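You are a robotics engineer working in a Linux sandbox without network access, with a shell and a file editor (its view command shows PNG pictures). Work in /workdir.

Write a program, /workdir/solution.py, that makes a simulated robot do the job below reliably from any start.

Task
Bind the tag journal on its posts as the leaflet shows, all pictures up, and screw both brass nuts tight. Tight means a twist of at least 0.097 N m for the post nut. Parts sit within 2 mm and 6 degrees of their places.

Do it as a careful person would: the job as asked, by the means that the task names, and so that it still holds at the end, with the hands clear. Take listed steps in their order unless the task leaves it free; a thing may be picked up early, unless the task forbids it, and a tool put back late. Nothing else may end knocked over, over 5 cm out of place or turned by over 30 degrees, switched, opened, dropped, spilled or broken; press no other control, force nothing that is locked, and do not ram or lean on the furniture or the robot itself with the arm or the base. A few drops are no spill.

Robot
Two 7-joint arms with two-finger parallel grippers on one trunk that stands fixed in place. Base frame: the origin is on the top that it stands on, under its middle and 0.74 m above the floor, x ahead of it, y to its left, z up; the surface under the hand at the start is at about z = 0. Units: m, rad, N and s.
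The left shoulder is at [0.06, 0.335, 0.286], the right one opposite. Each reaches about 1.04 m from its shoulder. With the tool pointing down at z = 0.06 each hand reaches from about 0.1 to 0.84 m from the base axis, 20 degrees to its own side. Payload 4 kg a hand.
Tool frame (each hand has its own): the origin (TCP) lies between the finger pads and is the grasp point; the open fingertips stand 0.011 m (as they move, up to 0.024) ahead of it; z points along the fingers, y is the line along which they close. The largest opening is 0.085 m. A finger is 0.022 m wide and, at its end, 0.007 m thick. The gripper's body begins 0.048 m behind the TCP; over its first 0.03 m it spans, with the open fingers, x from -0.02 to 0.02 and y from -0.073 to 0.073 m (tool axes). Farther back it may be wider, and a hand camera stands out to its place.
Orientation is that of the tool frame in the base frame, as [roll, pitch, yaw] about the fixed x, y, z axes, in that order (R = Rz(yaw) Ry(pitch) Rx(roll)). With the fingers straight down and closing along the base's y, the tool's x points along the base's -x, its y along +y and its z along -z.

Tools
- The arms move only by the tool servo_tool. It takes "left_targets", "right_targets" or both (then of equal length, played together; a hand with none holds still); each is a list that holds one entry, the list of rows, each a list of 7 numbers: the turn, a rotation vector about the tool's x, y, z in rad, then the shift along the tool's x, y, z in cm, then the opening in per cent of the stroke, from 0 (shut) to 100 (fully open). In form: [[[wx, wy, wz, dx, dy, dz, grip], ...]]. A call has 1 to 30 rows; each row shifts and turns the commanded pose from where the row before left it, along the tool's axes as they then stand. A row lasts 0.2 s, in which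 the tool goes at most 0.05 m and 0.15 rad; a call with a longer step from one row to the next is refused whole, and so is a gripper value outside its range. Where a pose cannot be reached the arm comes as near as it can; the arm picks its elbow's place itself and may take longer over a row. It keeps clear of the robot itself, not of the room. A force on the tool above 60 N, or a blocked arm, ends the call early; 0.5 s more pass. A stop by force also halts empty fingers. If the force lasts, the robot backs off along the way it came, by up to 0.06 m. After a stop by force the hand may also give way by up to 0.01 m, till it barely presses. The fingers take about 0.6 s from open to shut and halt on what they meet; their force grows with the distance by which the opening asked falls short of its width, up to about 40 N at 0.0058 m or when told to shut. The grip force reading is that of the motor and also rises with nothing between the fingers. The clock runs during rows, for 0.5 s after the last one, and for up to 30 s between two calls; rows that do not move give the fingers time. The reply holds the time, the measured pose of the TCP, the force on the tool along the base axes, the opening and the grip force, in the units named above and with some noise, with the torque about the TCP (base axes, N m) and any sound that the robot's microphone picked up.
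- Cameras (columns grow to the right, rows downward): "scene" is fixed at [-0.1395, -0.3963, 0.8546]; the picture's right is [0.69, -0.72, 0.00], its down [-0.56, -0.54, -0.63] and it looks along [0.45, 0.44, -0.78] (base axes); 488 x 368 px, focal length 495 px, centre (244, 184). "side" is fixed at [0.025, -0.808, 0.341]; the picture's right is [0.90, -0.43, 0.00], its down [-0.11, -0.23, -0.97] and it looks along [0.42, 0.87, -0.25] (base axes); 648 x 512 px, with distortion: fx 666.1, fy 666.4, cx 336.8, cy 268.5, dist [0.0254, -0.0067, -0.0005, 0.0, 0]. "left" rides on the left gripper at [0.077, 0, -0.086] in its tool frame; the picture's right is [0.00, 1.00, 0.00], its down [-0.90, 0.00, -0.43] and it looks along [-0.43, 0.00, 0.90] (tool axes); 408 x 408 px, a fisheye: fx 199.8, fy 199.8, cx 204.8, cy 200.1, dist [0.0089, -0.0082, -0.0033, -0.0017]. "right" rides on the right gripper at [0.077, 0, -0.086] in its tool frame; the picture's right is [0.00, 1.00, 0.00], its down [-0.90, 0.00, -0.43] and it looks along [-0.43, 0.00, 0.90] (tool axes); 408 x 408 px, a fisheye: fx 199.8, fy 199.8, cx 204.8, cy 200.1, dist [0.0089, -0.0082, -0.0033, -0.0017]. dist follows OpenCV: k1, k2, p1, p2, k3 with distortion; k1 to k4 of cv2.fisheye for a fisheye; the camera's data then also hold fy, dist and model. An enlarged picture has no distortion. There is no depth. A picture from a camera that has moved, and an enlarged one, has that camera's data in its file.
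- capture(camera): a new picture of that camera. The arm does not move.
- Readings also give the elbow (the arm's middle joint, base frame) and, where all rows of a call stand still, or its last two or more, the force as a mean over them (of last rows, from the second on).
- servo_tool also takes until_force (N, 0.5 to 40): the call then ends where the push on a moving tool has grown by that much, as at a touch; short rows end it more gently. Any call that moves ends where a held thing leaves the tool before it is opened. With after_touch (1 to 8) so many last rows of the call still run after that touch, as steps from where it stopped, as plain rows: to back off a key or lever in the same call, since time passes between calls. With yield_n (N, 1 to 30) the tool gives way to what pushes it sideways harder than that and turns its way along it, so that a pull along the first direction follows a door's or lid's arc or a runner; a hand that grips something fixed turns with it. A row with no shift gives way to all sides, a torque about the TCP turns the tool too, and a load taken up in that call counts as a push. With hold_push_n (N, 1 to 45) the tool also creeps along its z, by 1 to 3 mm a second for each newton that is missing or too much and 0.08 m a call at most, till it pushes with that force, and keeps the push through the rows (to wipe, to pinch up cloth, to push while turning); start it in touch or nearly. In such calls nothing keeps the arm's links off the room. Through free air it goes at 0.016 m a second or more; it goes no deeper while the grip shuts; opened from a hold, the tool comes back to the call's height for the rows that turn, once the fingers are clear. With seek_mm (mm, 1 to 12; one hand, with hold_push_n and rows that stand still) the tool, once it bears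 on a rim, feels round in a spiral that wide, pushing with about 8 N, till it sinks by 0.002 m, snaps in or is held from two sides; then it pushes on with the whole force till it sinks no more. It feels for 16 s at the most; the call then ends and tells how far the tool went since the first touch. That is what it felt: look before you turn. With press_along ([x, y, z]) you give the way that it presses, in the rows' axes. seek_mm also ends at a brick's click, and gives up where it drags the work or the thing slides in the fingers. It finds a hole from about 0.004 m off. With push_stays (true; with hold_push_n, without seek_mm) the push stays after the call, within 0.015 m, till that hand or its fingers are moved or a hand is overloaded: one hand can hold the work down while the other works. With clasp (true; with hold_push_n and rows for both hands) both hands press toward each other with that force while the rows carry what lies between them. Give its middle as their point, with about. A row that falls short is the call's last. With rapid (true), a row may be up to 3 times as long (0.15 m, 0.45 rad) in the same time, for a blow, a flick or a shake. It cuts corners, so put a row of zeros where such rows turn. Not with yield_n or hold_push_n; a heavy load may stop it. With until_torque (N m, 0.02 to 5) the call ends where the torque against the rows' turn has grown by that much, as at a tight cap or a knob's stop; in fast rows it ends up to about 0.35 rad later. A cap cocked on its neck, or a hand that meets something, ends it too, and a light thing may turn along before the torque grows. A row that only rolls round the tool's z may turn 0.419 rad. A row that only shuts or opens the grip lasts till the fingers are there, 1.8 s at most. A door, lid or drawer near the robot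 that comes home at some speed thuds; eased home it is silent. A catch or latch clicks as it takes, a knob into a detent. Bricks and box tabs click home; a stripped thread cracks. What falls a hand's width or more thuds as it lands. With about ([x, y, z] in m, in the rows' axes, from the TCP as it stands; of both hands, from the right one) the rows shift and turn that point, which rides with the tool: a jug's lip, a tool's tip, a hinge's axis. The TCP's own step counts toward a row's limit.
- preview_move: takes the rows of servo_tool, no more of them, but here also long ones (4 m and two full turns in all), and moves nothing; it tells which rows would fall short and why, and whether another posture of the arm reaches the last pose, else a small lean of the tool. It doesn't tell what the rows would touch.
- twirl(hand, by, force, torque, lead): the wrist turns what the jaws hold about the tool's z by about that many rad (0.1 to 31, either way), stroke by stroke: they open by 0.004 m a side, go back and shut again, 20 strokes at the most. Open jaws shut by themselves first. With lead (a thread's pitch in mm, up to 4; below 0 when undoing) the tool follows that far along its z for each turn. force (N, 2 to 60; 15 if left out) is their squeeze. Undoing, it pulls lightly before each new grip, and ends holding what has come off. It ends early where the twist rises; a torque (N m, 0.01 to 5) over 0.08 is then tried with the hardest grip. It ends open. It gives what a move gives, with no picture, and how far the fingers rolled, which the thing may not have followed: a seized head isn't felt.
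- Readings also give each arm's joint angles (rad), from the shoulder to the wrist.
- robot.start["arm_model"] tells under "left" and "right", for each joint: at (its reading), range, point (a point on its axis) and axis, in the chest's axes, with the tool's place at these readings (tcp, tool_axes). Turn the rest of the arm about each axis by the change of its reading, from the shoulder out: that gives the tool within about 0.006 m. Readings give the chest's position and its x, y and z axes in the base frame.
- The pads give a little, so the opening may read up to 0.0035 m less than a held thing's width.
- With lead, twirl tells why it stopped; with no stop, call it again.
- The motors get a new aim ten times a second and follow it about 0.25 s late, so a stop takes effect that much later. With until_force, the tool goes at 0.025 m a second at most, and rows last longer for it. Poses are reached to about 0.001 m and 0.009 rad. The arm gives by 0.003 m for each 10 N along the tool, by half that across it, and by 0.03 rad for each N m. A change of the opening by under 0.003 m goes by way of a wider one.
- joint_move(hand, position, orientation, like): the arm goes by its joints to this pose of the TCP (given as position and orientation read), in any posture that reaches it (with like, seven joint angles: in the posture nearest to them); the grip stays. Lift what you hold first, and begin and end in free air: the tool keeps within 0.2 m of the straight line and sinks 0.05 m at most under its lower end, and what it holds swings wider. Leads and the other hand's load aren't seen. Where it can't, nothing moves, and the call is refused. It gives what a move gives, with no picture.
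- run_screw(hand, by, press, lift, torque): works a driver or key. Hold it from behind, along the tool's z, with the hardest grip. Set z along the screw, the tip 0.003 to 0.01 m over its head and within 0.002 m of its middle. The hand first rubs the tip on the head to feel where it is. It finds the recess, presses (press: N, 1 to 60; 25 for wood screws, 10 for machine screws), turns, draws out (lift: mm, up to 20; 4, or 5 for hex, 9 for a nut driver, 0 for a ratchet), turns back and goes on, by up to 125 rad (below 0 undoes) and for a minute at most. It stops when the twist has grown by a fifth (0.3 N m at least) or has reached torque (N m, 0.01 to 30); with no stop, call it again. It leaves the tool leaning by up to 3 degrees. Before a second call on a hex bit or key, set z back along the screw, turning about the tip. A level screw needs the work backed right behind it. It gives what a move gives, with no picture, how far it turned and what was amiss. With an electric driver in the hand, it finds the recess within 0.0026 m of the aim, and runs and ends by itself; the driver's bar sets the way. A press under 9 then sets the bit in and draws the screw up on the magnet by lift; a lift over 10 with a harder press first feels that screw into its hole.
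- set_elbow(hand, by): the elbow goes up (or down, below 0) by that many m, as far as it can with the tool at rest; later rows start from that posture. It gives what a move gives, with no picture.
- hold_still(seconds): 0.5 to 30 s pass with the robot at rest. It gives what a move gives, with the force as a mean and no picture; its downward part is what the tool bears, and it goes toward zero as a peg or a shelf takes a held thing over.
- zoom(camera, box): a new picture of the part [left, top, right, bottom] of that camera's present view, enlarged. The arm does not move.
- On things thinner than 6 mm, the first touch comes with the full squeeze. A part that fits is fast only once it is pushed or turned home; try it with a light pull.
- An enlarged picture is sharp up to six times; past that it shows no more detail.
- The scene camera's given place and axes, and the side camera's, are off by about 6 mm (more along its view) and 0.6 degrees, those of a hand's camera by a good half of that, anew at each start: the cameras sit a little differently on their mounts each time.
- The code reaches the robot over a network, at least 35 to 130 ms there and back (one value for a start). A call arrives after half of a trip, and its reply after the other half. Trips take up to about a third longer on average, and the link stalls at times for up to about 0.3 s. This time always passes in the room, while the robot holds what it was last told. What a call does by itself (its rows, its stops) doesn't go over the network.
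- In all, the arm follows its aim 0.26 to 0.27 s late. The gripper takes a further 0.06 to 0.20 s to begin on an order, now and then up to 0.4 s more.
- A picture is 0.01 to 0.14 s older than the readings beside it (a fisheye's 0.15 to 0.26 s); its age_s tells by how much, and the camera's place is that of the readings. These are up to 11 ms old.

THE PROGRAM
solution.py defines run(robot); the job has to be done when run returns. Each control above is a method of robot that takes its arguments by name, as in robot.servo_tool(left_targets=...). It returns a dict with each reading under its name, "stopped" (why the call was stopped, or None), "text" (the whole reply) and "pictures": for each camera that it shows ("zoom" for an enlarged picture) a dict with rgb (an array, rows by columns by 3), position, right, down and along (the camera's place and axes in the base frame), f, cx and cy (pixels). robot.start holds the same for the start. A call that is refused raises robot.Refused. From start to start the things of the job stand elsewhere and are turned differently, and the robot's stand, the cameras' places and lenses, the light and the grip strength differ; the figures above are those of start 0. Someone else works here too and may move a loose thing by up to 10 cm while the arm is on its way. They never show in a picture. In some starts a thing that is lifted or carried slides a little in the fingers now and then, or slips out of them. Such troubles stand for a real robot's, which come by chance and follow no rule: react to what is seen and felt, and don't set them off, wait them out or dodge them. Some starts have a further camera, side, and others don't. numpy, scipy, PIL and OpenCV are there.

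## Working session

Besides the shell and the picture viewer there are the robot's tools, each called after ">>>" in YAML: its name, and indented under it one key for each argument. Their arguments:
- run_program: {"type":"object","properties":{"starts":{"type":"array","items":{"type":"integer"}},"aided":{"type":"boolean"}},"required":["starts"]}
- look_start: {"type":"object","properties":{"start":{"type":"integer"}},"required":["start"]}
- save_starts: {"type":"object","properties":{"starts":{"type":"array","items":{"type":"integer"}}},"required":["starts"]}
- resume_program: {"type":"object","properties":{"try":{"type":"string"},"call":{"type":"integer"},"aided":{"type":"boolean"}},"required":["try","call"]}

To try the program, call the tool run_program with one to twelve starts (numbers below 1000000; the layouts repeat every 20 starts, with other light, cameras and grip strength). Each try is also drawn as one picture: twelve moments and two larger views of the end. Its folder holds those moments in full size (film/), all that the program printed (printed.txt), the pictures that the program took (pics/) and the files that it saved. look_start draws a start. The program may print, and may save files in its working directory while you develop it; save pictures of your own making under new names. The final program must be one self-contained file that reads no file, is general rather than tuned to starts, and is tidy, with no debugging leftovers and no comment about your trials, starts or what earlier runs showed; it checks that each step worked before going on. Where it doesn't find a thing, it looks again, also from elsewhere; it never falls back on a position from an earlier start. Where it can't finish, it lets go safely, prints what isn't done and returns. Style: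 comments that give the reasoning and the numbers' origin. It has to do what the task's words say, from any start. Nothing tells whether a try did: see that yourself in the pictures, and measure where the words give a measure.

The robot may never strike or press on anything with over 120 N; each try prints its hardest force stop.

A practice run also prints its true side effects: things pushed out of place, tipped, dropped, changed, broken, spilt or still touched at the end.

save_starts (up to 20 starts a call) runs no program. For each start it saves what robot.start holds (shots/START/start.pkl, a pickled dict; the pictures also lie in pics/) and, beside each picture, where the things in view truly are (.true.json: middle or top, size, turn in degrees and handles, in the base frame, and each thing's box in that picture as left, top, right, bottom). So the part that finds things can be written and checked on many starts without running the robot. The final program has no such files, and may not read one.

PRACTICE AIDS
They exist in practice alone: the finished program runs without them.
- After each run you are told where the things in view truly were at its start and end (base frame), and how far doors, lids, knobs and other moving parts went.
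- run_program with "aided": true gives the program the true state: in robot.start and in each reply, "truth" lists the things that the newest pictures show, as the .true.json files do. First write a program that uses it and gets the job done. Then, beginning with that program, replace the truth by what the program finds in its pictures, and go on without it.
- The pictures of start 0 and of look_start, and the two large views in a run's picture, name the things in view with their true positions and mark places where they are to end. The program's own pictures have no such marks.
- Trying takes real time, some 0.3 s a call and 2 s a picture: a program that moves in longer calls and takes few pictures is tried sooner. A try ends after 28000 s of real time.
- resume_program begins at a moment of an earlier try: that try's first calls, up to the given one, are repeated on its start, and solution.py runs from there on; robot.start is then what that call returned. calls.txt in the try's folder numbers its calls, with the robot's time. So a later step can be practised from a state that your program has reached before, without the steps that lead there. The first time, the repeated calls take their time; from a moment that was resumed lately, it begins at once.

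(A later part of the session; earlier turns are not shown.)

>>> run_program:
  starts: [80,82,84,85,88,91,92,94,95,99,101,103]

```text
start 80: the program ran to its end; ended at 1887 s after 766 calls; force stops 0; side effects: none; picture: runs/032_start80/film.png
truly, at the start (base frame, m): page block middle [0.268, 0.195, 0.019], turned -89.0 degrees; spacer strip middle [0.268, -0.15, 0.018], turned -90.0 degrees; page block middle [0.388, 0.342, 0.019], turned -89.0 degrees; spacer strip middle [0.268, -0.196, 0.018], turned -90.0 degrees; page block middle [0.264, 0.338, 0.019], turned -89.0 degrees; spacer strip middle [0.268, -0.242, 0.018], turned -90.0 degrees; page block middle [0.392, 0.198, 0.019], turned -89.0 degrees; spacer strip middle [0.267, -0.288, 0.018], turned -90.0 degrees; front cover middle [0.39, -0.197, 0.018], turned -90.0 degrees; leather strip middle [0.267, -0.334, 0.018], turned -90.0 degrees; post nut middle [0.104, -0.124, 0.007], turned -103.0 degrees; post nut middle [0.211, -0.244, 0.015], turned 148.0 degrees; leaflet middle [0.599, 0.039, 0.133], turned -91.0 degrees; spacer board middle [0.328, -0.242, 0.008], turned -90.0 degrees; back cover middle [0.295, -0.005, 0.048], turned -90.0 degrees; binding jig middle [0.295, -0.005, 0.014], turned -90.0 degrees
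truly, at the end (base frame, m): page block middle [0.296, -0.015, 0.034], turned -91.0 degrees; spacer strip middle [0.297, 0.035, 0.035], turned -91.0 degrees; page block middle [0.296, -0.015, 0.041], turned -91.0 degrees; spacer strip middle [0.297, 0.035, 0.042], turned -91.0 degrees; page block middle [0.296, -0.014, 0.048], turned -91.0 degrees; spacer strip middle [0.297, 0.035, 0.049], turned -91.0 degrees; page block middle [0.297, -0.014, 0.055], turned -90.0 degrees; spacer strip middle [0.297, 0.035, 0.055], turned -90.0 degrees; front cover middle [0.296, -0.01, 0.06], turned -91.0 degrees; leather strip middle [0.297, 0.036, 0.061], turned -91.0 degrees; post nut middle [0.339, 0.018, 0.033], turned 107.0 degrees; post nut middle [0.315, 0.036, 0.07], turned -78.0 degrees; page board middle [0.328, 0.269, 0.008], turned -89.0 degrees; spacer board middle [0.327, -0.242, 0.008], turned -90.0 degrees
Trouble (screw on the first nut): the left arm stopped: stopped in row 23 (left hand): the held thing left the tool; the commanded pose is now the measured one
Trouble (screw on the first nut): the fingers missed
Trouble (screw on the first nut): the fingers missed
Trouble (screw on the first nut): the fingers missed
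Trouble (screw on the first nut): a post has no nut
Trouble (screw on the second nut): no loose nut was found
Trouble (screw on the second nut): no loose nut was found
Trouble (screw on the second nut): no loose nut was found
Trouble (screw on the second nut): no loose nut was found
Trouble (screw on the second nut): no loose nut was found
Trouble (screw on the second nut): no loose nut was found
Not done: screw on the second nut; tighten the first nut again

start 82: the program ran to its end; ended at 1285 s after 417 calls; force stops 0; side effects: none; picture: runs/032_start82/film.png
truly, at the start (base frame, m): page block middle [0.215, 0.242, 0.019], turned -92.0 degrees; spacer strip middle [0.221, -0.101, 0.018], turned -88.0 degrees; page block middle [0.342, 0.382, 0.019], turned -92.0 degrees; spacer strip middle [0.222, -0.147, 0.018], turned -88.0 degrees; page block middle [0.219, 0.386, 0.019], turned -92.0 degrees; spacer strip middle [0.224, -0.193, 0.018], turned -88.0 degrees; page block middle [0.339, 0.238, 0.019], turned -92.0 degrees; spacer strip middle [0.225, -0.239, 0.018], turned -88.0 degrees; front cover middle [0.344, -0.145, 0.018], turned -88.0 degrees; leather strip middle [0.226, -0.285, 0.018], turned -88.0 degrees; post nut middle [0.553, -0.282, 0.007], turned -144.0 degrees; post nut middle [0.332, -0.237, 0.015], turned 56.0 degrees; leaflet middle [0.559, 0.024, 0.133], turned -90.0 degrees; page board middle [0.279, 0.312, 0.008], turned -92.0 degrees; back cover middle [0.245, 0.045, 0.048], turned -90.0 degrees; binding jig middle [0.245, 0.045, 0.014], turned -90.0 degrees
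truly, at the end (base frame, m): page block middle [0.246, 0.041, 0.032], turned -91.0 degrees; spacer strip middle [0.247, 0.091, 0.041], turned -91.0 degrees; page block middle [0.247, 0.042, 0.039], turned -91.0 degrees; spacer strip middle [0.247, 0.091, 0.034], turned -91.0 degrees; page block middle [0.247, 0.042, 0.046], turned -91.0 degrees; spacer strip middle [0.247, 0.091, 0.048], turned -91.0 degrees; page block middle [0.247, 0.042, 0.053], turned -91.0 degrees; spacer strip middle [0.247, 0.091, 0.055], turned -91.0 degrees; front cover middle [0.247, 0.045, 0.058], turned -91.0 degrees; leather strip middle [0.247, 0.091, 0.061], turned -91.0 degrees; post nut middle [0.228, 0.091, 0.07], turned 169.0 degrees; post nut middle [0.265, 0.091, 0.069], turned 148.0 degrees; page board middle [0.279, 0.312, 0.008], turned -92.0 degrees; fabric ink pot middle [0.6, -0.715, 0.028], turned -100.0 degrees
The journal is bound and both nuts are tight.

start 84: the program ran to its end; ended at 1583 s after 549 calls; force stops 0; side effects: none; picture: runs/032_start84/film.png
truly, at the start (base frame, m): page block middle [0.26, 0.157, 0.019], turned -88.0 degrees; spacer strip middle [0.268, -0.176, 0.018], turned -90.0 degrees; page block middle [0.38, 0.306, 0.019], turned -88.0 degrees; spacer strip middle [0.268, -0.222, 0.018], turned -90.0 degrees; page block middle [0.256, 0.301, 0.019], turned -88.0 degrees; spacer strip middle [0.268, -0.268, 0.018], turned -90.0 degrees; page block middle [0.384, 0.162, 0.019], turned -88.0 degrees; spacer strip middle [0.268, -0.314, 0.018], turned -90.0 degrees; front cover middle [0.39, -0.223, 0.018], turned -90.0 degrees; leather strip middle [0.268, -0.36, 0.018], turned -90.0 degrees; post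 nut middle [0.199, -0.359, 0.015], turned -2.0 degrees; post nut middle [0.38, -0.114, 0.007], turned -72.0 degrees; leaflet middle [0.601, 0.077, 0.133], turned -87.0 degrees; spacer board middle [0.328, -0.268, 0.008], turned -90.0 degrees; page board middle [0.32, 0.232, 0.008], turned -88.0 degrees; back cover middle [0.295, -0.005, 0.048], turned -90.0 degrees
truly, at the end (base frame, m): page block middle [0.297, -0.007, 0.032], turned -90.0 degrees; spacer strip middle [0.297, 0.043, 0.034], turned -90.0 degrees; page block middle [0.297, -0.007, 0.039], turned -90.0 degrees; spacer strip middle [0.297, 0.043, 0.041], turned -90.0 degrees; page block middle [0.297, -0.007, 0.046], turned -90.0 degrees; spacer strip middle [0.296, 0.043, 0.048], turned -90.0 degrees; page block middle [0.296, -0.006, 0.053], turned -90.0 degrees; spacer strip middle [0.296, 0.043, 0.055], turned -91.0 degrees; front cover middle [0.296, -0.003, 0.058], turned -91.0 degrees; leather strip middle [0.297, 0.043, 0.061], turned -91.0 degrees; post nut middle [0.278, 0.043, 0.069], turned -20.0 degrees; post nut middle [0.315, 0.043, 0.069], turned -57.0 degrees; spacer board middle [0.328, -0.268, 0.008], turned -90.0 degrees; page board middle [0.32, 0.232, 0.008], turned -88.0 degrees
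Trouble (screw on the first nut): the fingers missed
Trouble (screw on the second nut): the fingers missed
The journal is bound and both nuts are tight.

start 85: the program ran to its end; ended at 1333 s after 434 calls; force stops 0; side effects: none; picture: runs/032_start85/film.png
truly, at the start (base frame, m): page block middle [0.262, 0.275, 0.019], turned -91.0 degrees; spacer strip middle [0.27, -0.068, 0.018], turned -90.0 degrees; page block middle [0.389, 0.417, 0.019], turned -91.0 degrees; spacer strip middle [0.27, -0.114, 0.018], turned -90.0 degrees; page block middle [0.265, 0.419, 0.019], turned -91.0 degrees; spacer strip middle [0.27, -0.16, 0.018], turned -90.0 degrees; page block middle [0.386, 0.273, 0.019], turned -91.0 degrees; spacer strip middle [0.27, -0.206, 0.018], turned -90.0 degrees; front cover middle [0.392, -0.115, 0.018], turned -90.0 degrees; leather strip middle [0.27, -0.252, 0.018], turned -90.0 degrees; post nut middle [0.192, -0.258, 0.007], turned -97.0 degrees; post nut middle [0.359, -0.247, 0.015], turned 157.0 degrees; leaflet middle [0.596, 0.163, 0.133], turned -90.0 degrees; page board middle [0.326, 0.346, 0.008], turned -91.0 degrees; spacer board middle [0.33, -0.16, 0.008], turned -90.0 degrees; back cover middle [0.295, 0.095, 0.048], turned -90.0 degrees
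truly, at the end (base frame, m): page block middle [0.297, 0.093, 0.032], turned -92.0 degrees; spacer strip middle [0.298, 0.143, 0.048], turned -92.0 degrees; page block middle [0.296, 0.093, 0.039], turned -92.0 degrees; spacer strip middle [0.298, 0.143, 0.034], turned -92.0 degrees; page block middle [0.296, 0.093, 0.046], turned -92.0 degrees; spacer strip middle [0.298, 0.143, 0.041], turned -92.0 degrees; page block middle [0.296, 0.093, 0.053], turned -92.0 degrees; spacer strip middle [0.298, 0.143, 0.055], turned -93.0 degrees; front cover middle [0.296, 0.097, 0.058], turned -93.0 degrees; leather strip middle [0.298, 0.143, 0.061], turned -93.0 degrees; post nut middle [0.279, 0.143, 0.069], turned 38.0 degrees; post nut middle [0.316, 0.142, 0.069], turned -101.0 degrees; page board middle [0.326, 0.346, 0.008], turned -91.0 degrees
The journal is bound and both nuts are tight.

start 88: the program ran to its end; ended at 1384 s after 555 calls; force stops 0; side effects: none; picture: runs/032_start88/film.png
truly, at the start (base frame, m): page block middle [0.266, 0.175, 0.019], turned -89.0 degrees; spacer strip middle [0.27, -0.168, 0.018], turned -90.0 degrees; page block middle [0.389, 0.32, 0.019], turned -89.0 degrees; spacer strip middle [0.27, -0.214, 0.018], turned -90.0 degrees; page block middle [0.265, 0.319, 0.019], turned -89.0 degrees; spacer strip middle [0.27, -0.26, 0.018], turned -90.0 degrees; page block middle [0.39, 0.176, 0.019], turned -89.0 degrees; spacer strip middle [0.27, -0.306, 0.018], turned -90.0 degrees; front cover middle [0.392, -0.215, 0.018], turned -90.0 degrees; leather strip middle [0.27, -0.352, 0.018], turned -90.0 degrees; post nut middle [0.49, -0.392, 0.007], turned 138.0 degrees; post nut middle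 [0.318, -0.469, 0.01], turned -34.0 degrees; leaflet middle [0.594, 0.054, 0.133], turned -89.0 degrees; page board middle [0.327, 0.248, 0.008], turned -89.0 degrees; back cover middle [0.295, -0.005, 0.048], turned -90.0 degrees; binding jig middle [0.295, -0.005, 0.014], turned -90.0 degrees
truly, at the end (base frame, m): page block middle [0.296, -0.011, 0.032], turned -91.0 degrees; spacer strip middle [0.296, 0.038, 0.034], turned -91.0 degrees; page block middle [0.296, -0.011, 0.039], turned -91.0 degrees; spacer strip middle [0.296, 0.038, 0.041], turned -91.0 degrees; page block middle [0.296, -0.011, 0.046], turned -91.0 degrees; spacer strip middle [0.296, 0.038, 0.048], turned -91.0 degrees; page block middle [0.296, -0.011, 0.053], turned -91.0 degrees; spacer strip middle [0.296, 0.038, 0.055], turned -91.0 degrees; front cover middle [0.296, -0.007, 0.058], turned -90.0 degrees; leather strip middle [0.296, 0.039, 0.061], turned -91.0 degrees; post nut middle [0.286, 0.016, 0.067], turned -96.0 degrees; post nut middle [0.314, 0.038, 0.069], turned 124.0 degrees; spacer board middle [0.33, -0.26, 0.008], turned -90.0 degrees; page board middle [0.327, 0.248, 0.008], turned -89.0 degrees
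Trouble (step 11, the leather strip): the leather strip left the fingers
Trouble (screw on the second nut): no loose nut was found
Trouble (screw on the second nut): a post has no nut
Trouble (screw on the second nut): no loose nut was found
Trouble (screw on the second nut): no loose nut was found
Trouble (screw on the second nut): no loose nut was found
Trouble (screw on the second nut): no loose nut was found
Not done: screw on the second nut; tighten the first nut again

start 91: the program ran to its end; ended at 1266 s after 412 calls; force stops 0; side effects: none; picture: runs/032_start91/film.png
truly, at the start (base frame, m): page block middle [0.218, 0.327, 0.019], turned -90.0 degrees; spacer strip middle [0.22, -0.018, 0.018], turned -90.0 degrees; page block middle [0.342, 0.471, 0.019], turned -90.0 degrees; spacer strip middle [0.22, -0.064, 0.018], turned -90.0 degrees; page block middle [0.218, 0.471, 0.019], turned -90.0 degrees; spacer strip middle [0.22, -0.11, 0.018], turned -90.0 degrees; page block middle [0.342, 0.327, 0.019], turned -90.0 degrees; spacer strip middle [0.22, -0.156, 0.018], turned -90.0 degrees; front cover middle [0.342, -0.065, 0.018], turned -90.0 degrees; leather strip middle [0.22, -0.202, 0.018], turned -90.0 degrees; post nut middle [0.437, -0.123, 0.007], turned -101.0 degrees; post nut middle [0.507, -0.208, 0.007], turned -18.0 degrees; leaflet middle [0.547, 0.131, 0.133], turned -86.0 degrees; back cover middle [0.245, 0.145, 0.048], turned -90.0 degrees; spacer board middle [0.28, -0.11, 0.008], turned -90.0 degrees; binding jig middle [0.245, 0.145, 0.014], turned -90.0 degrees
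truly, at the end (base frame, m): page block middle [0.247, 0.138, 0.032], turned -92.0 degrees; spacer strip middle [0.247, 0.187, 0.055], turned -92.0 degrees; page block middle [0.247, 0.138, 0.039], turned -92.0 degrees; spacer strip middle [0.248, 0.187, 0.048], turned -92.0 degrees; page block middle [0.247, 0.138, 0.046], turned -92.0 degrees; spacer strip middle [0.248, 0.187, 0.034], turned -92.0 degrees; page block middle [0.247, 0.138, 0.053], turned -92.0 degrees; spacer strip middle [0.248, 0.187, 0.041], turned -92.0 degrees; front cover middle [0.246, 0.142, 0.058], turned -92.0 degrees; leather strip middle [0.248, 0.187, 0.061], turned -92.0 degrees; post nut middle [0.266, 0.187, 0.069], turned -23.0 degrees; post nut middle [0.229, 0.188, 0.069], turned 90.0 degrees; page board middle [0.28, 0.4, 0.008], turned -90.0 degrees; fabric ink pot middle [0.6, -0.615, 0.028], turned -100.0 degrees
The journal is bound and both nuts are tight.

start 92: the program ran to its end; ended at 1317 s after 432 calls; force stops 0; side effects: none; picture: runs/032_start92/film.png
truly, at the start (base frame, m): page block middle [0.268, 0.227, 0.019], turned -91.0 degrees; spacer strip middle [0.27, -0.118, 0.018], turned -90.0 degrees; page block middle [0.395, 0.368, 0.019], turned -91.0 degrees; spacer strip middle [0.27, -0.164, 0.018], turned -90.0 degrees; page block middle [0.271, 0.371, 0.019], turned -91.0 degrees; spacer strip middle [0.27, -0.21, 0.018], turned -90.0 degrees; page block middle [0.392, 0.224, 0.019], turned -91.0 degrees; spacer strip middle [0.27, -0.256, 0.018], turned -90.0 degrees; front cover middle [0.392, -0.165, 0.018], turned -90.0 degrees; leather strip middle [0.27, -0.302, 0.018], turned -90.0 degrees; post nut middle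 [0.452, -0.004, 0.007], turned 170.0 degrees; post nut middle [0.458, -0.102, 0.015], turned 162.0 degrees; leaflet middle [0.596, 0.01, 0.133], turned -92.0 degrees; spacer board middle [0.33, -0.21, 0.008], turned -90.0 degrees; back cover middle [0.295, 0.045, 0.048], turned -90.0 degrees; page board middle [0.331, 0.298, 0.008], turned -91.0 degrees
truly, at the end (base frame, m): page block middle [0.296, 0.042, 0.032], turned -90.0 degrees; spacer strip middle [0.296, 0.091, 0.034], turned -90.0 degrees; page block middle [0.297, 0.042, 0.039], turned -90.0 degrees; spacer strip middle [0.296, 0.091, 0.041], turned -90.0 degrees; page block middle [0.296, 0.042, 0.046], turned -90.0 degrees; spacer strip middle [0.296, 0.091, 0.048], turned -90.0 degrees; page block middle [0.296, 0.042, 0.053], turned -90.0 degrees; spacer strip middle [0.296, 0.091, 0.055], turned -90.0 degrees; front cover middle [0.296, 0.045, 0.058], turned -91.0 degrees; leather strip middle [0.297, 0.091, 0.061], turned -90.0 degrees; post nut middle [0.278, 0.091, 0.069], turned -55.0 degrees; post nut middle [0.315, 0.091, 0.069], turned -104.0 degrees; page board middle [0.331, 0.298, 0.008], turned -91.0 degrees; spacer board middle [0.33, -0.21, 0.008], turned -90.0 degrees
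The journal is bound and both nuts are tight.

start 94: the program ran to its end; ended at 1330 s after 436 calls; force stops 0; side effects: none; picture: runs/032_start94/film.png
truly, at the start (base frame, m): page block middle [0.27, 0.363, 0.019], turned -92.0 degrees; spacer strip middle [0.27, 0.032, 0.018], turned -90.0 degrees; page block middle [0.398, 0.503, 0.019], turned -92.0 degrees; spacer strip middle [0.27, -0.014, 0.018], turned -90.0 degrees; page block middle [0.274, 0.506, 0.019], turned -92.0 degrees; spacer strip middle [0.27, -0.06, 0.018], turned -90.0 degrees; page block middle [0.394, 0.359, 0.019], turned -92.0 degrees; spacer strip middle [0.27, -0.106, 0.018], turned -90.0 degrees; front cover middle [0.392, -0.015, 0.018], turned -90.0 degrees; leather strip middle [0.27, -0.152, 0.018], turned -90.0 degrees; post nut middle [0.215, -0.131, 0.015], turned 84.0 degrees; post nut middle [0.17, -0.184, 0.007], turned -22.0 degrees; page board middle [0.334, 0.433, 0.008], turned -92.0 degrees; spacer board middle [0.33, -0.06, 0.008], turned -90.0 degrees; back cover middle [0.295, 0.195, 0.048], turned -90.0 degrees; leaflet middle [0.592, 0.174, 0.133], turned -93.0 degrees
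truly, at the end (base frame, m): page block middle [0.295, 0.193, 0.032], turned -90.0 degrees; spacer strip middle [0.294, 0.243, 0.041], turned -90.0 degrees; page block middle [0.295, 0.193, 0.039], turned -90.0 degrees; spacer strip middle [0.294, 0.243, 0.048], turned -89.0 degrees; page block middle [0.295, 0.193, 0.046], turned -89.0 degrees; spacer strip middle [0.294, 0.243, 0.055], turned -90.0 degrees; page block middle [0.295, 0.193, 0.053], turned -90.0 degrees; spacer strip middle [0.294, 0.243, 0.034], turned -90.0 degrees; front cover middle [0.295, 0.197, 0.058], turned -90.0 degrees; leather strip middle [0.294, 0.243, 0.061], turned -90.0 degrees; post nut middle [0.276, 0.242, 0.069], turned -146.0 degrees; post nut middle [0.313, 0.243, 0.069], turned 151.0 degrees; page board middle [0.334, 0.433, 0.008], turned -92.0 degrees; fabric ink pot middle [0.65, -0.565, 0.028], turned -100.0 degrees; back cover middle [0.295, 0.196, 0.047], turned -90.0 degrees; binding jig middle [0.295, 0.197, 0.014], turned -90.0 degrees
The journal is bound and both nuts are tight.

start 95: the program ran to its end; ended at 1321 s after 438 calls; force stops 0; side effects: none; picture: runs/032_start95/film.png
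truly, at the start (base frame, m): page block middle [0.274, 0.265, 0.019], turned -88.0 degrees; spacer strip middle [0.27, -0.068, 0.018], turned -90.0 degrees; page block middle [0.392, 0.414, 0.019], turned -88.0 degrees; spacer strip middle [0.27, -0.114, 0.018], turned -90.0 degrees; page block middle [0.269, 0.409, 0.019], turned -88.0 degrees; spacer strip middle [0.27, -0.16, 0.018], turned -90.0 degrees; page block middle [0.398, 0.27, 0.019], turned -88.0 degrees; spacer strip middle [0.27, -0.206, 0.018], turned -90.0 degrees; front cover middle [0.392, -0.115, 0.018], turned -90.0 degrees; leather strip middle [0.27, -0.252, 0.018], turned -90.0 degrees; post nut middle [0.157, -0.345, 0.01], turned 176.0 degrees; post nut middle [0.449, -0.041, 0.015], turned -85.0 degrees; leaflet middle [0.592, 0.02, 0.133], turned -92.0 degrees; page board middle [0.333, 0.34, 0.008], turned -88.0 degrees; spacer board middle [0.33, -0.16, 0.008], turned -90.0 degrees; back cover middle [0.295, 0.095, 0.048], turned -90.0 degrees
truly, at the end (base frame, m): page block middle [0.294, 0.088, 0.032], turned -89.0 degrees; spacer strip middle [0.294, 0.137, 0.034], turned -89.0 degrees; page block middle [0.294, 0.088, 0.039], turned -89.0 degrees; spacer strip middle [0.293, 0.137, 0.041], turned -89.0 degrees; page block middle [0.294, 0.088, 0.046], turned -88.0 degrees; spacer strip middle [0.293, 0.137, 0.048], turned -88.0 degrees; page block middle [0.294, 0.088, 0.053], turned -88.0 degrees; spacer strip middle [0.293, 0.137, 0.055], turned -89.0 degrees; front cover middle [0.294, 0.091, 0.058], turned -89.0 degrees; leather strip middle [0.293, 0.137, 0.061], turned -89.0 degrees; post nut middle [0.312, 0.137, 0.069], turned 168.0 degrees; post nut middle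 [0.275, 0.137, 0.069], turned 49.0 degrees; page board middle [0.333, 0.34, 0.008], turned -88.0 degrees
The journal is bound and both nuts are tight.

start 99: the program ran to its end; ended at 1484 s after 496 calls; force stops 0; side effects: none; picture: runs/032_start99/film.png
truly, at the start (base frame, m): page block middle [0.218, 0.36, 0.019], turned -91.0 degrees; spacer strip middle [0.22, 0.032, 0.018], turned -90.0 degrees; page block middle [0.344, 0.502, 0.019], turned -91.0 degrees; spacer strip middle [0.22, -0.014, 0.018], turned -90.0 degrees; page block middle [0.22, 0.504, 0.019], turned -91.0 degrees; spacer strip middle [0.22, -0.06, 0.018], turned -90.0 degrees; page block middle [0.342, 0.358, 0.019], turned -91.0 degrees; spacer strip middle [0.22, -0.106, 0.018], turned -90.0 degrees; front cover middle [0.342, -0.015, 0.018], turned -90.0 degrees; leather strip middle [0.22, -0.152, 0.018], turned -90.0 degrees; post nut middle [0.272, -0.08, 0.015], turned 159.0 degrees; post nut middle [0.207, -0.28, 0.01], turned 3.0 degrees; spacer board middle [0.28, -0.06, 0.008], turned -90.0 degrees; back cover middle [0.245, 0.195, 0.048], turned -90.0 degrees; binding jig middle [0.245, 0.195, 0.014], turned -90.0 degrees; leaflet middle [0.553, 0.276, 0.133], turned -88.0 degrees
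truly, at the end (base frame, m): page block middle [0.246, 0.189, 0.032], turned -89.0 degrees; spacer strip middle [0.246, 0.238, 0.048], turned -90.0 degrees; page block middle [0.246, 0.189, 0.039], turned -89.0 degrees; spacer strip middle [0.246, 0.238, 0.055], turned -89.0 degrees; page block middle [0.246, 0.189, 0.046], turned -89.0 degrees; spacer strip middle [0.246, 0.238, 0.041], turned -89.0 degrees; page block middle [0.246, 0.189, 0.053], turned -89.0 degrees; spacer strip middle [0.245, 0.238, 0.034], turned -89.0 degrees; front cover middle [0.247, 0.192, 0.058], turned -89.0 degrees; leather strip middle [0.246, 0.238, 0.061], turned -90.0 degrees; post nut middle [0.264, 0.238, 0.07], turned 5.0 degrees; post nut middle [0.227, 0.238, 0.07], turned -91.0 degrees; page board middle [0.281, 0.431, 0.008], turned -91.0 degrees; leaflet middle [0.553, 0.276, 0.133], turned -88.0 degrees; fabric ink pot middle [0.6, -0.565, 0.028], turned -100.0 degrees; printing block middle [0.58, -0.675, 0.013], turned -82.0 degrees
The journal is bound and both nuts are tight.

start 101: the program ran to its end; ended at 1290 s after 422 calls; force stops 0; side effects: none; picture: runs/032_start101/film.png
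truly, at the start (base frame, m): page block middle [0.22, 0.302, 0.019], turned -89.0 degrees; spacer strip middle [0.22, -0.068, 0.018], turned -90.0 degrees; page block middle [0.342, 0.448, 0.019], turned -89.0 degrees; spacer strip middle [0.22, -0.114, 0.018], turned -90.0 degrees; page block middle [0.218, 0.446, 0.019], turned -89.0 degrees; spacer strip middle [0.22, -0.16, 0.018], turned -90.0 degrees; page block middle [0.344, 0.304, 0.019], turned -89.0 degrees; spacer strip middle [0.22, -0.206, 0.018], turned -90.0 degrees; front cover middle [0.342, -0.115, 0.018], turned -90.0 degrees; leather strip middle [0.22, -0.252, 0.018], turned -90.0 degrees; post nut middle [0.139, -0.038, 0.007], turned 65.0 degrees; post nut middle [0.391, -0.269, 0.015], turned -173.0 degrees; leaflet middle [0.535, 0.108, 0.133], turned -89.0 degrees; spacer board middle [0.28, -0.16, 0.008], turned -90.0 degrees; back cover middle [0.245, 0.095, 0.048], turned -90.0 degrees; binding jig middle [0.245, 0.095, 0.014], turned -90.0 degrees
truly, at the end (base frame, m): page block middle [0.246, 0.092, 0.032], turned -91.0 degrees; spacer strip middle [0.247, 0.142, 0.041], turned -91.0 degrees; page block middle [0.246, 0.092, 0.039], turned -91.0 degrees; spacer strip middle [0.247, 0.142, 0.034], turned -91.0 degrees; page block middle [0.247, 0.092, 0.046], turned -90.0 degrees; spacer strip middle [0.247, 0.142, 0.048], turned -91.0 degrees; page block middle [0.247, 0.093, 0.053], turned -90.0 degrees; spacer strip middle [0.247, 0.142, 0.055], turned -91.0 degrees; front cover middle [0.246, 0.096, 0.058], turned -91.0 degrees; leather strip middle [0.247, 0.142, 0.061], turned -91.0 degrees; post nut middle [0.229, 0.142, 0.069], turned 166.0 degrees; post nut middle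 [0.266, 0.142, 0.069], turned -17.0 degrees; page board middle [0.281, 0.375, 0.008], turned -89.0 degrees; fabric ink pot middle [0.6, -0.665, 0.028], turned -100.0 degrees
The journal is bound and both nuts are tight.

start 103: the program ran to its end; ended at 1378 s after 542 calls; force stops 3, the hardest at 63 N; side effects: tj spine is still touched; tj nut is still touched; picture: runs/032_start103/film.png
truly, at the start (base frame, m): page block middle [0.221, 0.406, 0.019], turned -88.0 degrees; spacer strip middle [0.218, 0.044, 0.018], turned -93.0 degrees; page block middle [0.339, 0.555, 0.019], turned -88.0 degrees; spacer strip middle [0.216, -0.002, 0.018], turned -93.0 degrees; page block middle [0.215, 0.55, 0.019], turned -88.0 degrees; spacer strip middle [0.214, -0.048, 0.018], turned -93.0 degrees; page block middle [0.345, 0.411, 0.019], turned -88.0 degrees; spacer strip middle [0.212, -0.094, 0.018], turned -93.0 degrees; front cover middle [0.338, -0.009, 0.018], turned -93.0 degrees; leather strip middle [0.21, -0.14, 0.018], turned -93.0 degrees; post nut middle [0.412, 0.251, 0.007], turned -124.0 degrees; post nut middle [0.327, -0.227, 0.01], turned -11.0 degrees; spacer board middle [0.274, -0.051, 0.008], turned -93.0 degrees; page board middle [0.28, 0.481, 0.008], turned -88.0 degrees; back cover middle [0.245, 0.195, 0.048], turned -90.0 degrees; leaflet middle [0.553, 0.305, 0.133], turned -91.0 degrees
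truly, at the end (base frame, m): page block middle [0.497, -0.107, 0.006], turned 126.0 degrees; spacer strip middle [0.526, -0.147, 0.029], turned 126.0 degrees; page block middle [0.497, -0.107, 0.013], turned 126.0 degrees; spacer strip middle [0.526, -0.147, 0.022], turned 126.0 degrees; page block middle [0.497, -0.107, 0.02], turned 126.0 degrees; spacer strip middle [0.526, -0.148, 0.015], turned 126.0 degrees; page block middle [0.497, -0.107, 0.027], turned 126.0 degrees; spacer strip middle [0.526, -0.147, 0.008], turned 126.0 degrees; front cover middle [0.5, -0.11, 0.031], turned 125.0 degrees; leather strip middle [0.526, -0.148, 0.035], turned 125.0 degrees; post nut middle [0.412, 0.251, 0.007], turned -124.0 degrees; post nut middle [0.508, -0.161, 0.049], turned -127.0 degrees; back cover middle [0.499, -0.111, 0.021], turned 126.0 degrees; spacer board middle [0.274, -0.051, 0.008], turned -93.0 degrees; page board middle [0.28, 0.481, 0.008], turned -88.0 degrees; leaflet middle [0.553, 0.305, 0.133], turned -91.0 degrees
Trouble (screw on the first nut): the right arm stopped: stopped in row 30 (right hand): the held thing left the tool; the commanded pose is now the measured on
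Trouble (screw on the first nut): the right arm stopped: stopped in row 9 (right hand): the held thing left the tool; the commanded pose is now the measured one
Trouble (screw on the first nut): the right arm stopped: stopped in row 13 (right hand): the held thing left the tool; the commanded pose is now the measured on
Trouble (screw on the first nut): the nut did not go on its post
Trouble (screw on the first nut): the right arm stopped: stopped in row 4 (right hand): the force on the tool passed its limit at 63 N (the readings are from af
Trouble (screw on the first nut): the right arm stopped: stopped in row 18 (right hand): the force on the tool passed its limit at 60 N (the readings are from a
The hands could not be taken clear: the right arm stopped: stopped in row 5 (right hand): the force on the tool passed its limit at 60 N (the readings are from 
Not done: screw on the first nut; screw on the second nut; tighten the first nut again
```

```bash
cd /workdir/runs; grep -h peak 032_*/debug.txt | tr '\n' ';'; echo; n=$(grep -n "^survey" 032_start103/debug.txt | sed -n 2p | cut -d: -f1); tail -n +$n 032_start103/debug.txt | cut -c1-215
```

```text
  peak MB 189 cpu 71;  peak MB 188 cpu 100;  peak MB 186 cpu 146;  peak MB 185 cpu 72;  peak MB 189 cpu 91;  peak MB 188 cpu 73;  peak MB 189 cpu 107;  peak MB 185 cpu 73;  peak MB 190 cpu 74;  peak MB 186 cpu 73;  peak MB 188 cpu 74;  peak MB 189 cpu 76;
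survey () leaflet [452.6, 307.1, 0.0] rpy [-0.0, -0.0, -1.5]
  nut#99 right guess [333.8, -218.4, 19.0] -> ([326.5, -226.7, 9.2], 0, [-0.0, 0.0, 1.0]) [0.92] [-0.05, -0.13]
    right [('until_force', 3)] stop=None at [325.9, -226.6, 31.5] aim-err [-0.6, 0.1, 0.3] goal [326.5, -226.7, 31.2] F [-0.4 -0.5 -0.7] gap 0.0271
    gap asked 0.0000 got 0.0149 F [ 0.01  0.39 -0.22] at [326.5, -226.8, 31.6] aim-err [0.0, -0.1, -0.2]
    picked t=767.7 grip force 37.4
    right [] stop=30 (right hand): the held thing left the tool at [289.5, 68.8, 119.1] aim-err [0.0, 0.0, 0.0] goal [267.0, 241.8, 111.9] F [-0.3  0.9  0.3] gap 0.0001
Trouble (screw on the first nut): the right arm stopped: stopped in row 30 (right hand): the held thing left the tool; the commanded pose is now the measured one
    right [] stop=None at [315.8, 168.3, 249.1] aim-err [1.3, -1.7, -0.9] goal [314.5, 170.0, 250.0] F [-0.29  0.19 -0.05] gap 0.0852
    right [] stop=None at [315.2, -22.6, 249.1] aim-err [0.7, -2.6, -0.9] goal [314.5, -20.0, 250.0] F [-0.28 -0.08 -0.01] gap 0.0852
    right [] stop=None at [313.1, -208.3, 251.7] aim-err [-1.4, 1.7, 1.7] goal [314.5, -210.0, 250.0] F [-0.07 -0.06 -0.03] gap 0.0852
survey (1,) leaflet [452.6, 307.1, 0.0] rpy [-0.0, -0.0, -1.5]
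  postnut#113 q=0.36 [268.1, 242.1, 66.4] d [-0.0, -1.4, -1.5]
  fit#115+1 right front  q=0.98 [248.7, 242.3, 60.5] rpy [0.0, 0.0, -90.4] | d [-0.3, 0.2, -0.2] rpy [0.0, 0.0, 0.1]
  nut#116 right guess [316.0, -99.5, 19.0] -> ([313.5, -105.5, 14.4], 1, [-1.0, 0.1, 0.0]) [0.35, 0.75, 0.5, 0.48, 0.26, 0.77, 0.47, 0.51, 0.38] [-0.15, -0.18]
  work place right (0, np.float64(0.0), -0.62, 0.62) (array([ 0.44  , -0.08  ,  0.0074]), np.float64(0.5235987755982978)) 2.9
    right [('until_force', 3)] stop=None at [313.8, -105.8, 36.5] aim-err [0.3, -0.3, 0.1] goal [313.5, -105.5, 36.4] F [ 0.6  1.4 -0.8] gap 0.0266
    gap asked 0.0000 got 0.0148 F [0.37 0.29 0.99] at [313.7, -105.5, 37.2] aim-err [0.2, -0.0, 0.3]
    picked t=864.5 grip force 38.1
    right [('until_force', 3)] stop=14 (right hand): TOUCH at [439.5, -78.8, 29.1] aim-err [-0.4, 1.2, 0.0] goal [440.0, -80.0, 18.0] F [-0.1  0.1  0.1] gap 0.0148
    gap asked 0.0198 got 0.0197 F [-0.01 -0.28 -0.1 ] at [440.4, -79.5, 29.2] aim-err [0.5, 0.5, 0.1]
    gap asked 0.0000 got 0.0139 F [-0.2   0.09 -0.12] at [449.2, -73.3, 27.6] aim-err [-0.3, -0.2, 0.3]
    right [('until_force', 2)] stop=12 (right hand): TOUCH at [428.4, -84.5, 27.0] aim-err [-0.4, 0.5, -0.0] goal [428.9, -85.1, 21.3] F [-0.3 -1.2  1.1] gap 0.0136
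    gap asked 0.0236 got 0.0241 F [ 0.21 -0.14  0.23] at [429.6, -85.1, 26.8] aim-err [0.8, -0.1, -0.2]
  nut#118 right guess [442.7, -76.4, 6.3] -> ([439.8, -79.2, 8.5], 2, [-0.0, -0.0, 1.0]) [0.91] [0.14, 1.13]
  work place right (0, np.float64(0.0), -0.62, 0.62) (array([ 0.44  , -0.08  ,  0.0074]), np.float64(0.5235987755982978)) 2.7
    right [('until_force', 3)] stop=None at [439.8, -78.7, 31.2] aim-err [0.1, 0.4, 0.7] goal [439.8, -79.2, 30.5] F [-0.5  0.7 -0.8] gap 0.0265
    gap asked 0.0000 got 0.014 F [ 0.2   0.03 -0.1 ] at [439.7, -78.6, 31.1] aim-err [-0.0, 0.5, 0.1]
    picked t=927.5 grip force 37.6
    right [('until_force', 3)] stop=13 (right hand): TOUCH at [439.4, -79.5, 31.1] aim-err [-0.5, 0.4, -0.0] goal [440.0, -80.0, 18.0] F [ 0.4 -0.4  0.1] gap 0.014
    gap asked 0.0198 got 0.0201 F [-0.05 -0.04  0.09] at [439.4, -79.5, 31.1] aim-err [-0.5, 0.4, -0.0]
    gap asked 0.0000 got 0.014 F [-0.34  0.2   0.06] at [448.9, -73.9, 29.4] aim-err [-0.5, -0.2, -0.0]
    right [('until_force', 2)] stop=13 (right hand): TOUCH at [428.0, -84.7, 27.6] aim-err [-0.8, 0.9, -0.0] goal [428.9, -85.6, 23.5] F [0.6 0.5 0.2] gap 0.014
    gap asked 0.0198 got 0.0201 F [ 0.09 -0.07  0.14] at [428.0, -84.6, 27.6] aim-err [-0.8, 1.0, -0.0]
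    gap asked 0.0000 got 0.0135 F [-0.04  0.01  0.31] at [452.3, -69.5, 29.2] aim-err [-0.0, 0.9, -0.2]
    right [] stop=9 (right hand): the held thing left the tool at [445.7, -75.1, 48.8] aim-err [0.0, 0.0, 0.0] goal [431.7, -82.6, 48.5] F [ 0.4 -0.4  0.4] gap 0.0001
Trouble (screw on the first nut): the right arm stopped: stopped in row 9 (right hand): the held thing left the tool; the commanded pose is now the measured one
    left [] stop=None at [314.5, 470.4, 247.7] aim-err [0.0, 0.4, -2.3] goal [314.5, 470.0, 250.0] F [0.   0.18 0.13] gap 0.0849
survey (2,) leaflet [452.6, 307.1, 0.0] rpy [-0.0, -0.0, -1.5]
  postnut#132 q=0.38 [268.7, 243.0, 68.0] d [0.5, -0.6, 0.2]
  fit#134+1 right front  q=0.95 [248.8, 242.3, 60.6] rpy [0.0, 0.0, -90.4] | d [0.0, 0.1, -0.2] rpy [0.0, 0.0, -0.1]
  nut#135 right guess [373.4, -16.7, 19.0] -> ([373.1, -21.4, 15.2], 1, [-1.0, 0.2, -0.0]) [0.29, 0.8, 0.54, 0.56, 0.83, 0.84, 0.53, 0.53, 0.79] [-0.12, 0.07]
  work place right (0, np.float64(0.0), -0.62, 0.62) (array([ 0.44  , -0.08  ,  0.0074]), np.float64(0.5235987755982978)) 2.8
    right [('until_force', 3)] stop=None at [373.3, -22.0, 37.0] aim-err [0.3, -0.6, -0.2] goal [373.1, -21.4, 37.3] F [ 0.3  0.1 -0.3] gap 0.0263
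    gap asked 0.0000 got 0.0146 F [-0.12 -0.06 -0.02] at [373.7, -21.9, 37.3] aim-err [0.7, -0.5, -0.5]
    picked t=1061.8 grip force 37.7
    right [('until_force', 3)] stop=15 (right hand): TOUCH at [440.0, -80.8, 29.5] aim-err [0.0, -0.9, 0.0] goal [440.0, -80.0, 18.0] F [-0.1  0.8  1.1] gap 0.0146
    gap asked 0.0198 got 0.0195 F [0.09 0.   0.01] at [440.1, -80.8, 29.5] aim-err [0.1, -0.9, 0.0]
    gap asked 0.0000 got 0.0139 F [ 0.01 -0.03 -0.03] at [449.5, -75.9, 28.5] aim-err [-0.2, -0.5, 0.1]
    right [('until_force', 2)] stop=13 (right hand): TOUCH at [429.6, -86.9, 27.4] aim-err [0.5, 0.3, -0.0] goal [429.1, -87.2, 22.4] F [ 0.1 -0.4  0.9] gap 0.0139
    gap asked 0.0239 got 0.0241 F [-0.36  0.13 -0.01] at [429.6, -87.0, 27.3] aim-err [0.5, 0.2, -0.1]
  nut#137 right guess [443.7, -78.8, 7.4] -> ([440.7, -80.8, 8.0], 2, [0.0, -0.0, 1.0]) [0.83] [0.15, 1.19]
  work place right (0, np.float64(0.0), -0.62, 0.62) (array([ 0.44  , -0.08  ,  0.0074]), np.float64(0.5235987755982978)) 2.7
    right [('until_force', 3)] stop=None at [441.2, -79.8, 29.7] aim-err [0.5, 1.0, -0.3] goal [440.7, -80.8, 30.1] F [0.1 0.  0.5] gap 0.0266
    gap asked 0.0000 got 0.014 F [ 0.11 -0.04  0.04] at [441.2, -80.0, 30.0] aim-err [0.5, 0.8, -0.6]
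    picked t=1125.0 grip force 37.8
    right [('until_force', 3)] stop=14 (right hand): TOUCH at [439.4, -79.3, 29.9] aim-err [-0.6, 0.7, 0.0] goal [440.0, -80.0, 18.0] F [0.1 0.2 1. ] gap 0.014
    gap asked 0.0198 got 0.02 F [-0.13 -0.12  0.39] at [439.4, -79.3, 29.9] aim-err [-0.6, 0.7, 0.0]
    gap asked 0.0000 got 0.0135 F [ 0.02  0.01 -0.12] at [448.6, -73.5, 28.9] aim-err [-0.3, 0.2, -0.0]
    right [('until_force', 2)] stop=13 (right hand): TOUCH at [428.5, -85.9, 27.3] aim-err [0.2, -0.2, 0.0] goal [428.3, -85.7, 22.9] F [ 0.4 -0.2 -0.3] gap 0.0135
    gap asked 0.0198 got 0.0201 F [0.08 0.34 0.12] at [427.4, -85.2, 27.2] aim-err [-0.9, 0.5, -0.1]
    gap asked 0.0000 got 0.0138 F [-0.31 -0.26  0.  ] at [452.5, -71.1, 28.8] aim-err [-0.2, 0.5, -0.1]
    right [] stop=13 (right hand): the held thing left the tool at [435.6, -81.0, 44.9] aim-err [0.0, 0.0, 0.0] goal [432.2, -83.9, 47.9] F [0.7 0.3 0.6] gap 0.0002
Trouble (screw on the first nut): the right arm stopped: stopped in row 13 (right hand): the held thing left the tool; the commanded pose is now the measured one
survey (3,) leaflet [452.6, 307.1, 0.0] rpy [-0.0, -0.0, -1.5]
  postnut#151 q=0.29 [269.8, 243.6, 69.3] d [1.8, 0.1, 1.7]
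  fit#153+1 right front  q=0.92 [248.5, 242.5, 60.5] rpy [0.0, 0.0, -90.4] | d [-0.2, -0.3, -0.3] rpy [0.0, 0.0, -0.0]
  nut#154 right guess [449.3, -64.8, 19.0] -> ([447.3, -75.7, 5.6], 1, [1.0, -0.2, 0.0]) [0.39, 0.89, 0.52, 0.51, 0.81, 0.86, 0.52, 0.55, 0.86] [0.02, 0.01]
  work place right (0, np.float64(0.0), -0.62, 0.62) (array([ 0.5   , -0.17  ,  0.0074]), np.float64(1.0471975511965965)) 2.7
    right [('until_force', 3)] stop=None at [447.4, -75.5, 27.5] aim-err [0.1, 0.2, -0.1] goal [447.3, -75.7, 27.6] F [-0.4 -0.3  0.5] gap 0.027
    gap asked 0.0000 got 0.0149 F [-0.01  0.12  0.29] at [447.5, -75.5, 27.7] aim-err [0.2, 0.2, -0.5]
    picked t=1263.0 grip force 38.0
    right [('until_force', 3)] stop=12 (right hand): TOUCH at [499.9, -170.0, 34.7] aim-err [-0.0, -0.0, -0.0] goal [500.0, -170.0, 18.0] F [-0.2 -0.5 -0.1] gap 0.0143
    gap asked 0.0198 got 0.0195 F [ 0.32 -0.1   0.12] at [500.3, -169.2, 34.7] aim-err [0.4, 0.8, -0.0]
    gap asked 0.0000 got 0.0139 F [0.18 0.04 0.21] at [505.6, -159.6, 34.4] aim-err [-0.1, 0.2, 0.6]
    right [('until_force', 2)] stop=None at [494.1, -180.2, 27.3] aim-err [0.3, 0.3, -0.3] goal [493.9, -180.6, 27.6] F [-0.7  0.  -0.7] gap 0.0139
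    gap asked 0.0239 got 0.0238 F [-0.09 -0.07 -0.25] at [493.9, -180.0, 27.4] aim-err [0.1, 0.5, -0.2]
  nut#156 right guess [502.5, -165.8, 12.6] -> ([502.6, -165.0, 7.4], 0, [0.0, 0.0, 1.0]) [0.86] [-0.26, -0.33]
    right [('until_force', 3)] stop=None at [502.7, -164.7, 28.7] aim-err [0.2, 0.2, -0.7] goal [502.6, -165.0, 29.4] F [-0.5  0.2  0.3] gap 0.0268
    gap asked 0.0000 got 0.0148 F [-0.13 -0.09  0.06] at [501.8, -164.3, 29.1] aim-err [-0.7, 0.6, -0.9]
    picked t=1327.5 grip force 38.3
  jig#158 score 0.74 d [2.1, -1.2, 0.2] rpy [0.0, -0.0, -1.1]
  heldnut#158 q=0.82 [267.2, 242.3, 89.7] d [-0.5, 0.1, 0.4]
    right [('until_force', 2)] stop=6 (right hand): TOUCH at [266.6, 242.4, 96.4] aim-err [-1.1, 0.2, 0.0] goal [267.7, 242.1, 92.8] F [-0.4 -0.9  0.1] gap 0.0148
    right [] stop=None at [266.7, 242.6, 96.3] aim-err [-1.0, 0.4, 1.6] goal [267.7, 242.1, 94.7] F [ 0.2 -1.2  4.8] gap 0.0148
    wiggle [1.5, 0.0, 0.0] -> [266.7, 242.6, 96.3] F [ 0.2 -1.2  4.8]
    right [('until_force', 2)] stop=None at [266.7, 242.5, 96.2] aim-err [-1.0, 0.3, 3.4] goal [267.7, 242.1, 92.8] F [-0.8 -1.7  5.1] gap 0.0148
Trouble (screw on the first nut): the nut did not go on its post
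    right [] stop=None at [506.9, -161.8, 60.3] aim-err [4.4, 3.1, 15.3] goal [502.6, -165.0, 45.0] F [-2.19 -1.63 29.48] gap 0.0142
    right [] stop=None at [507.0, -161.8, 59.8] aim-err [4.5, 3.1, 14.8] goal [502.6, -165.0, 45.0] F [-2.37  1.01 53.14] gap 0.0142
    right [] stop=4 (right hand): the force on the tool passed its limit at 63 N (the readings are from after the stop) at [506.9, -161.5, 59.9] aim-err [-0.1, 0.3, -0.0] goal [502.6, -165.0, 45.0] F [-1.4  0.1  4. 
Trouble (screw on the first nut): the right arm stopped: stopped in row 4 (right hand): the force on the tool passed its limit at 63 N (the readings are from after the stop); the commanded pose is now the measured o
    right [] stop=18 (right hand): the force on the tool passed its limit at 60 N (the readings are from after the stop) at [506.6, -161.5, 60.3] aim-err [-0.5, 0.2, 0.1] goal [502.6, -165.0, 45.0] F [-3.71 -2.09 31
Trouble (screw on the first nut): the right arm stopped: stopped in row 18 (right hand): the force on the tool passed its limit at 60 N (the readings are from after the stop); the commanded pose is now the measured 
    right [] stop=None at [506.6, -161.6, 60.5] aim-err [4.1, 3.3, 15.5] goal [502.6, -165.0, 45.0] F [-3.05 -0.29 28.26] gap 0.0142
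    right [] stop=5 (right hand): the force on the tool passed its limit at 60 N (the readings are from after the stop) at [507.6, -160.7, 60.6] aim-err [0.9, 0.8, -0.4] goal [502.6, -165.0, 45.0] F [-0.4 -0.3  2.1]
The hands could not be taken clear: the right arm stopped: stopped in row 5 (right hand): the force on the tool passed its limit at 60 N (the readings are from after the stop); the commanded pose is now the measured
Not done: screw on the first nut; screw on the second nut; tighten the first nut again
  peak MB 188 cpu 100
```

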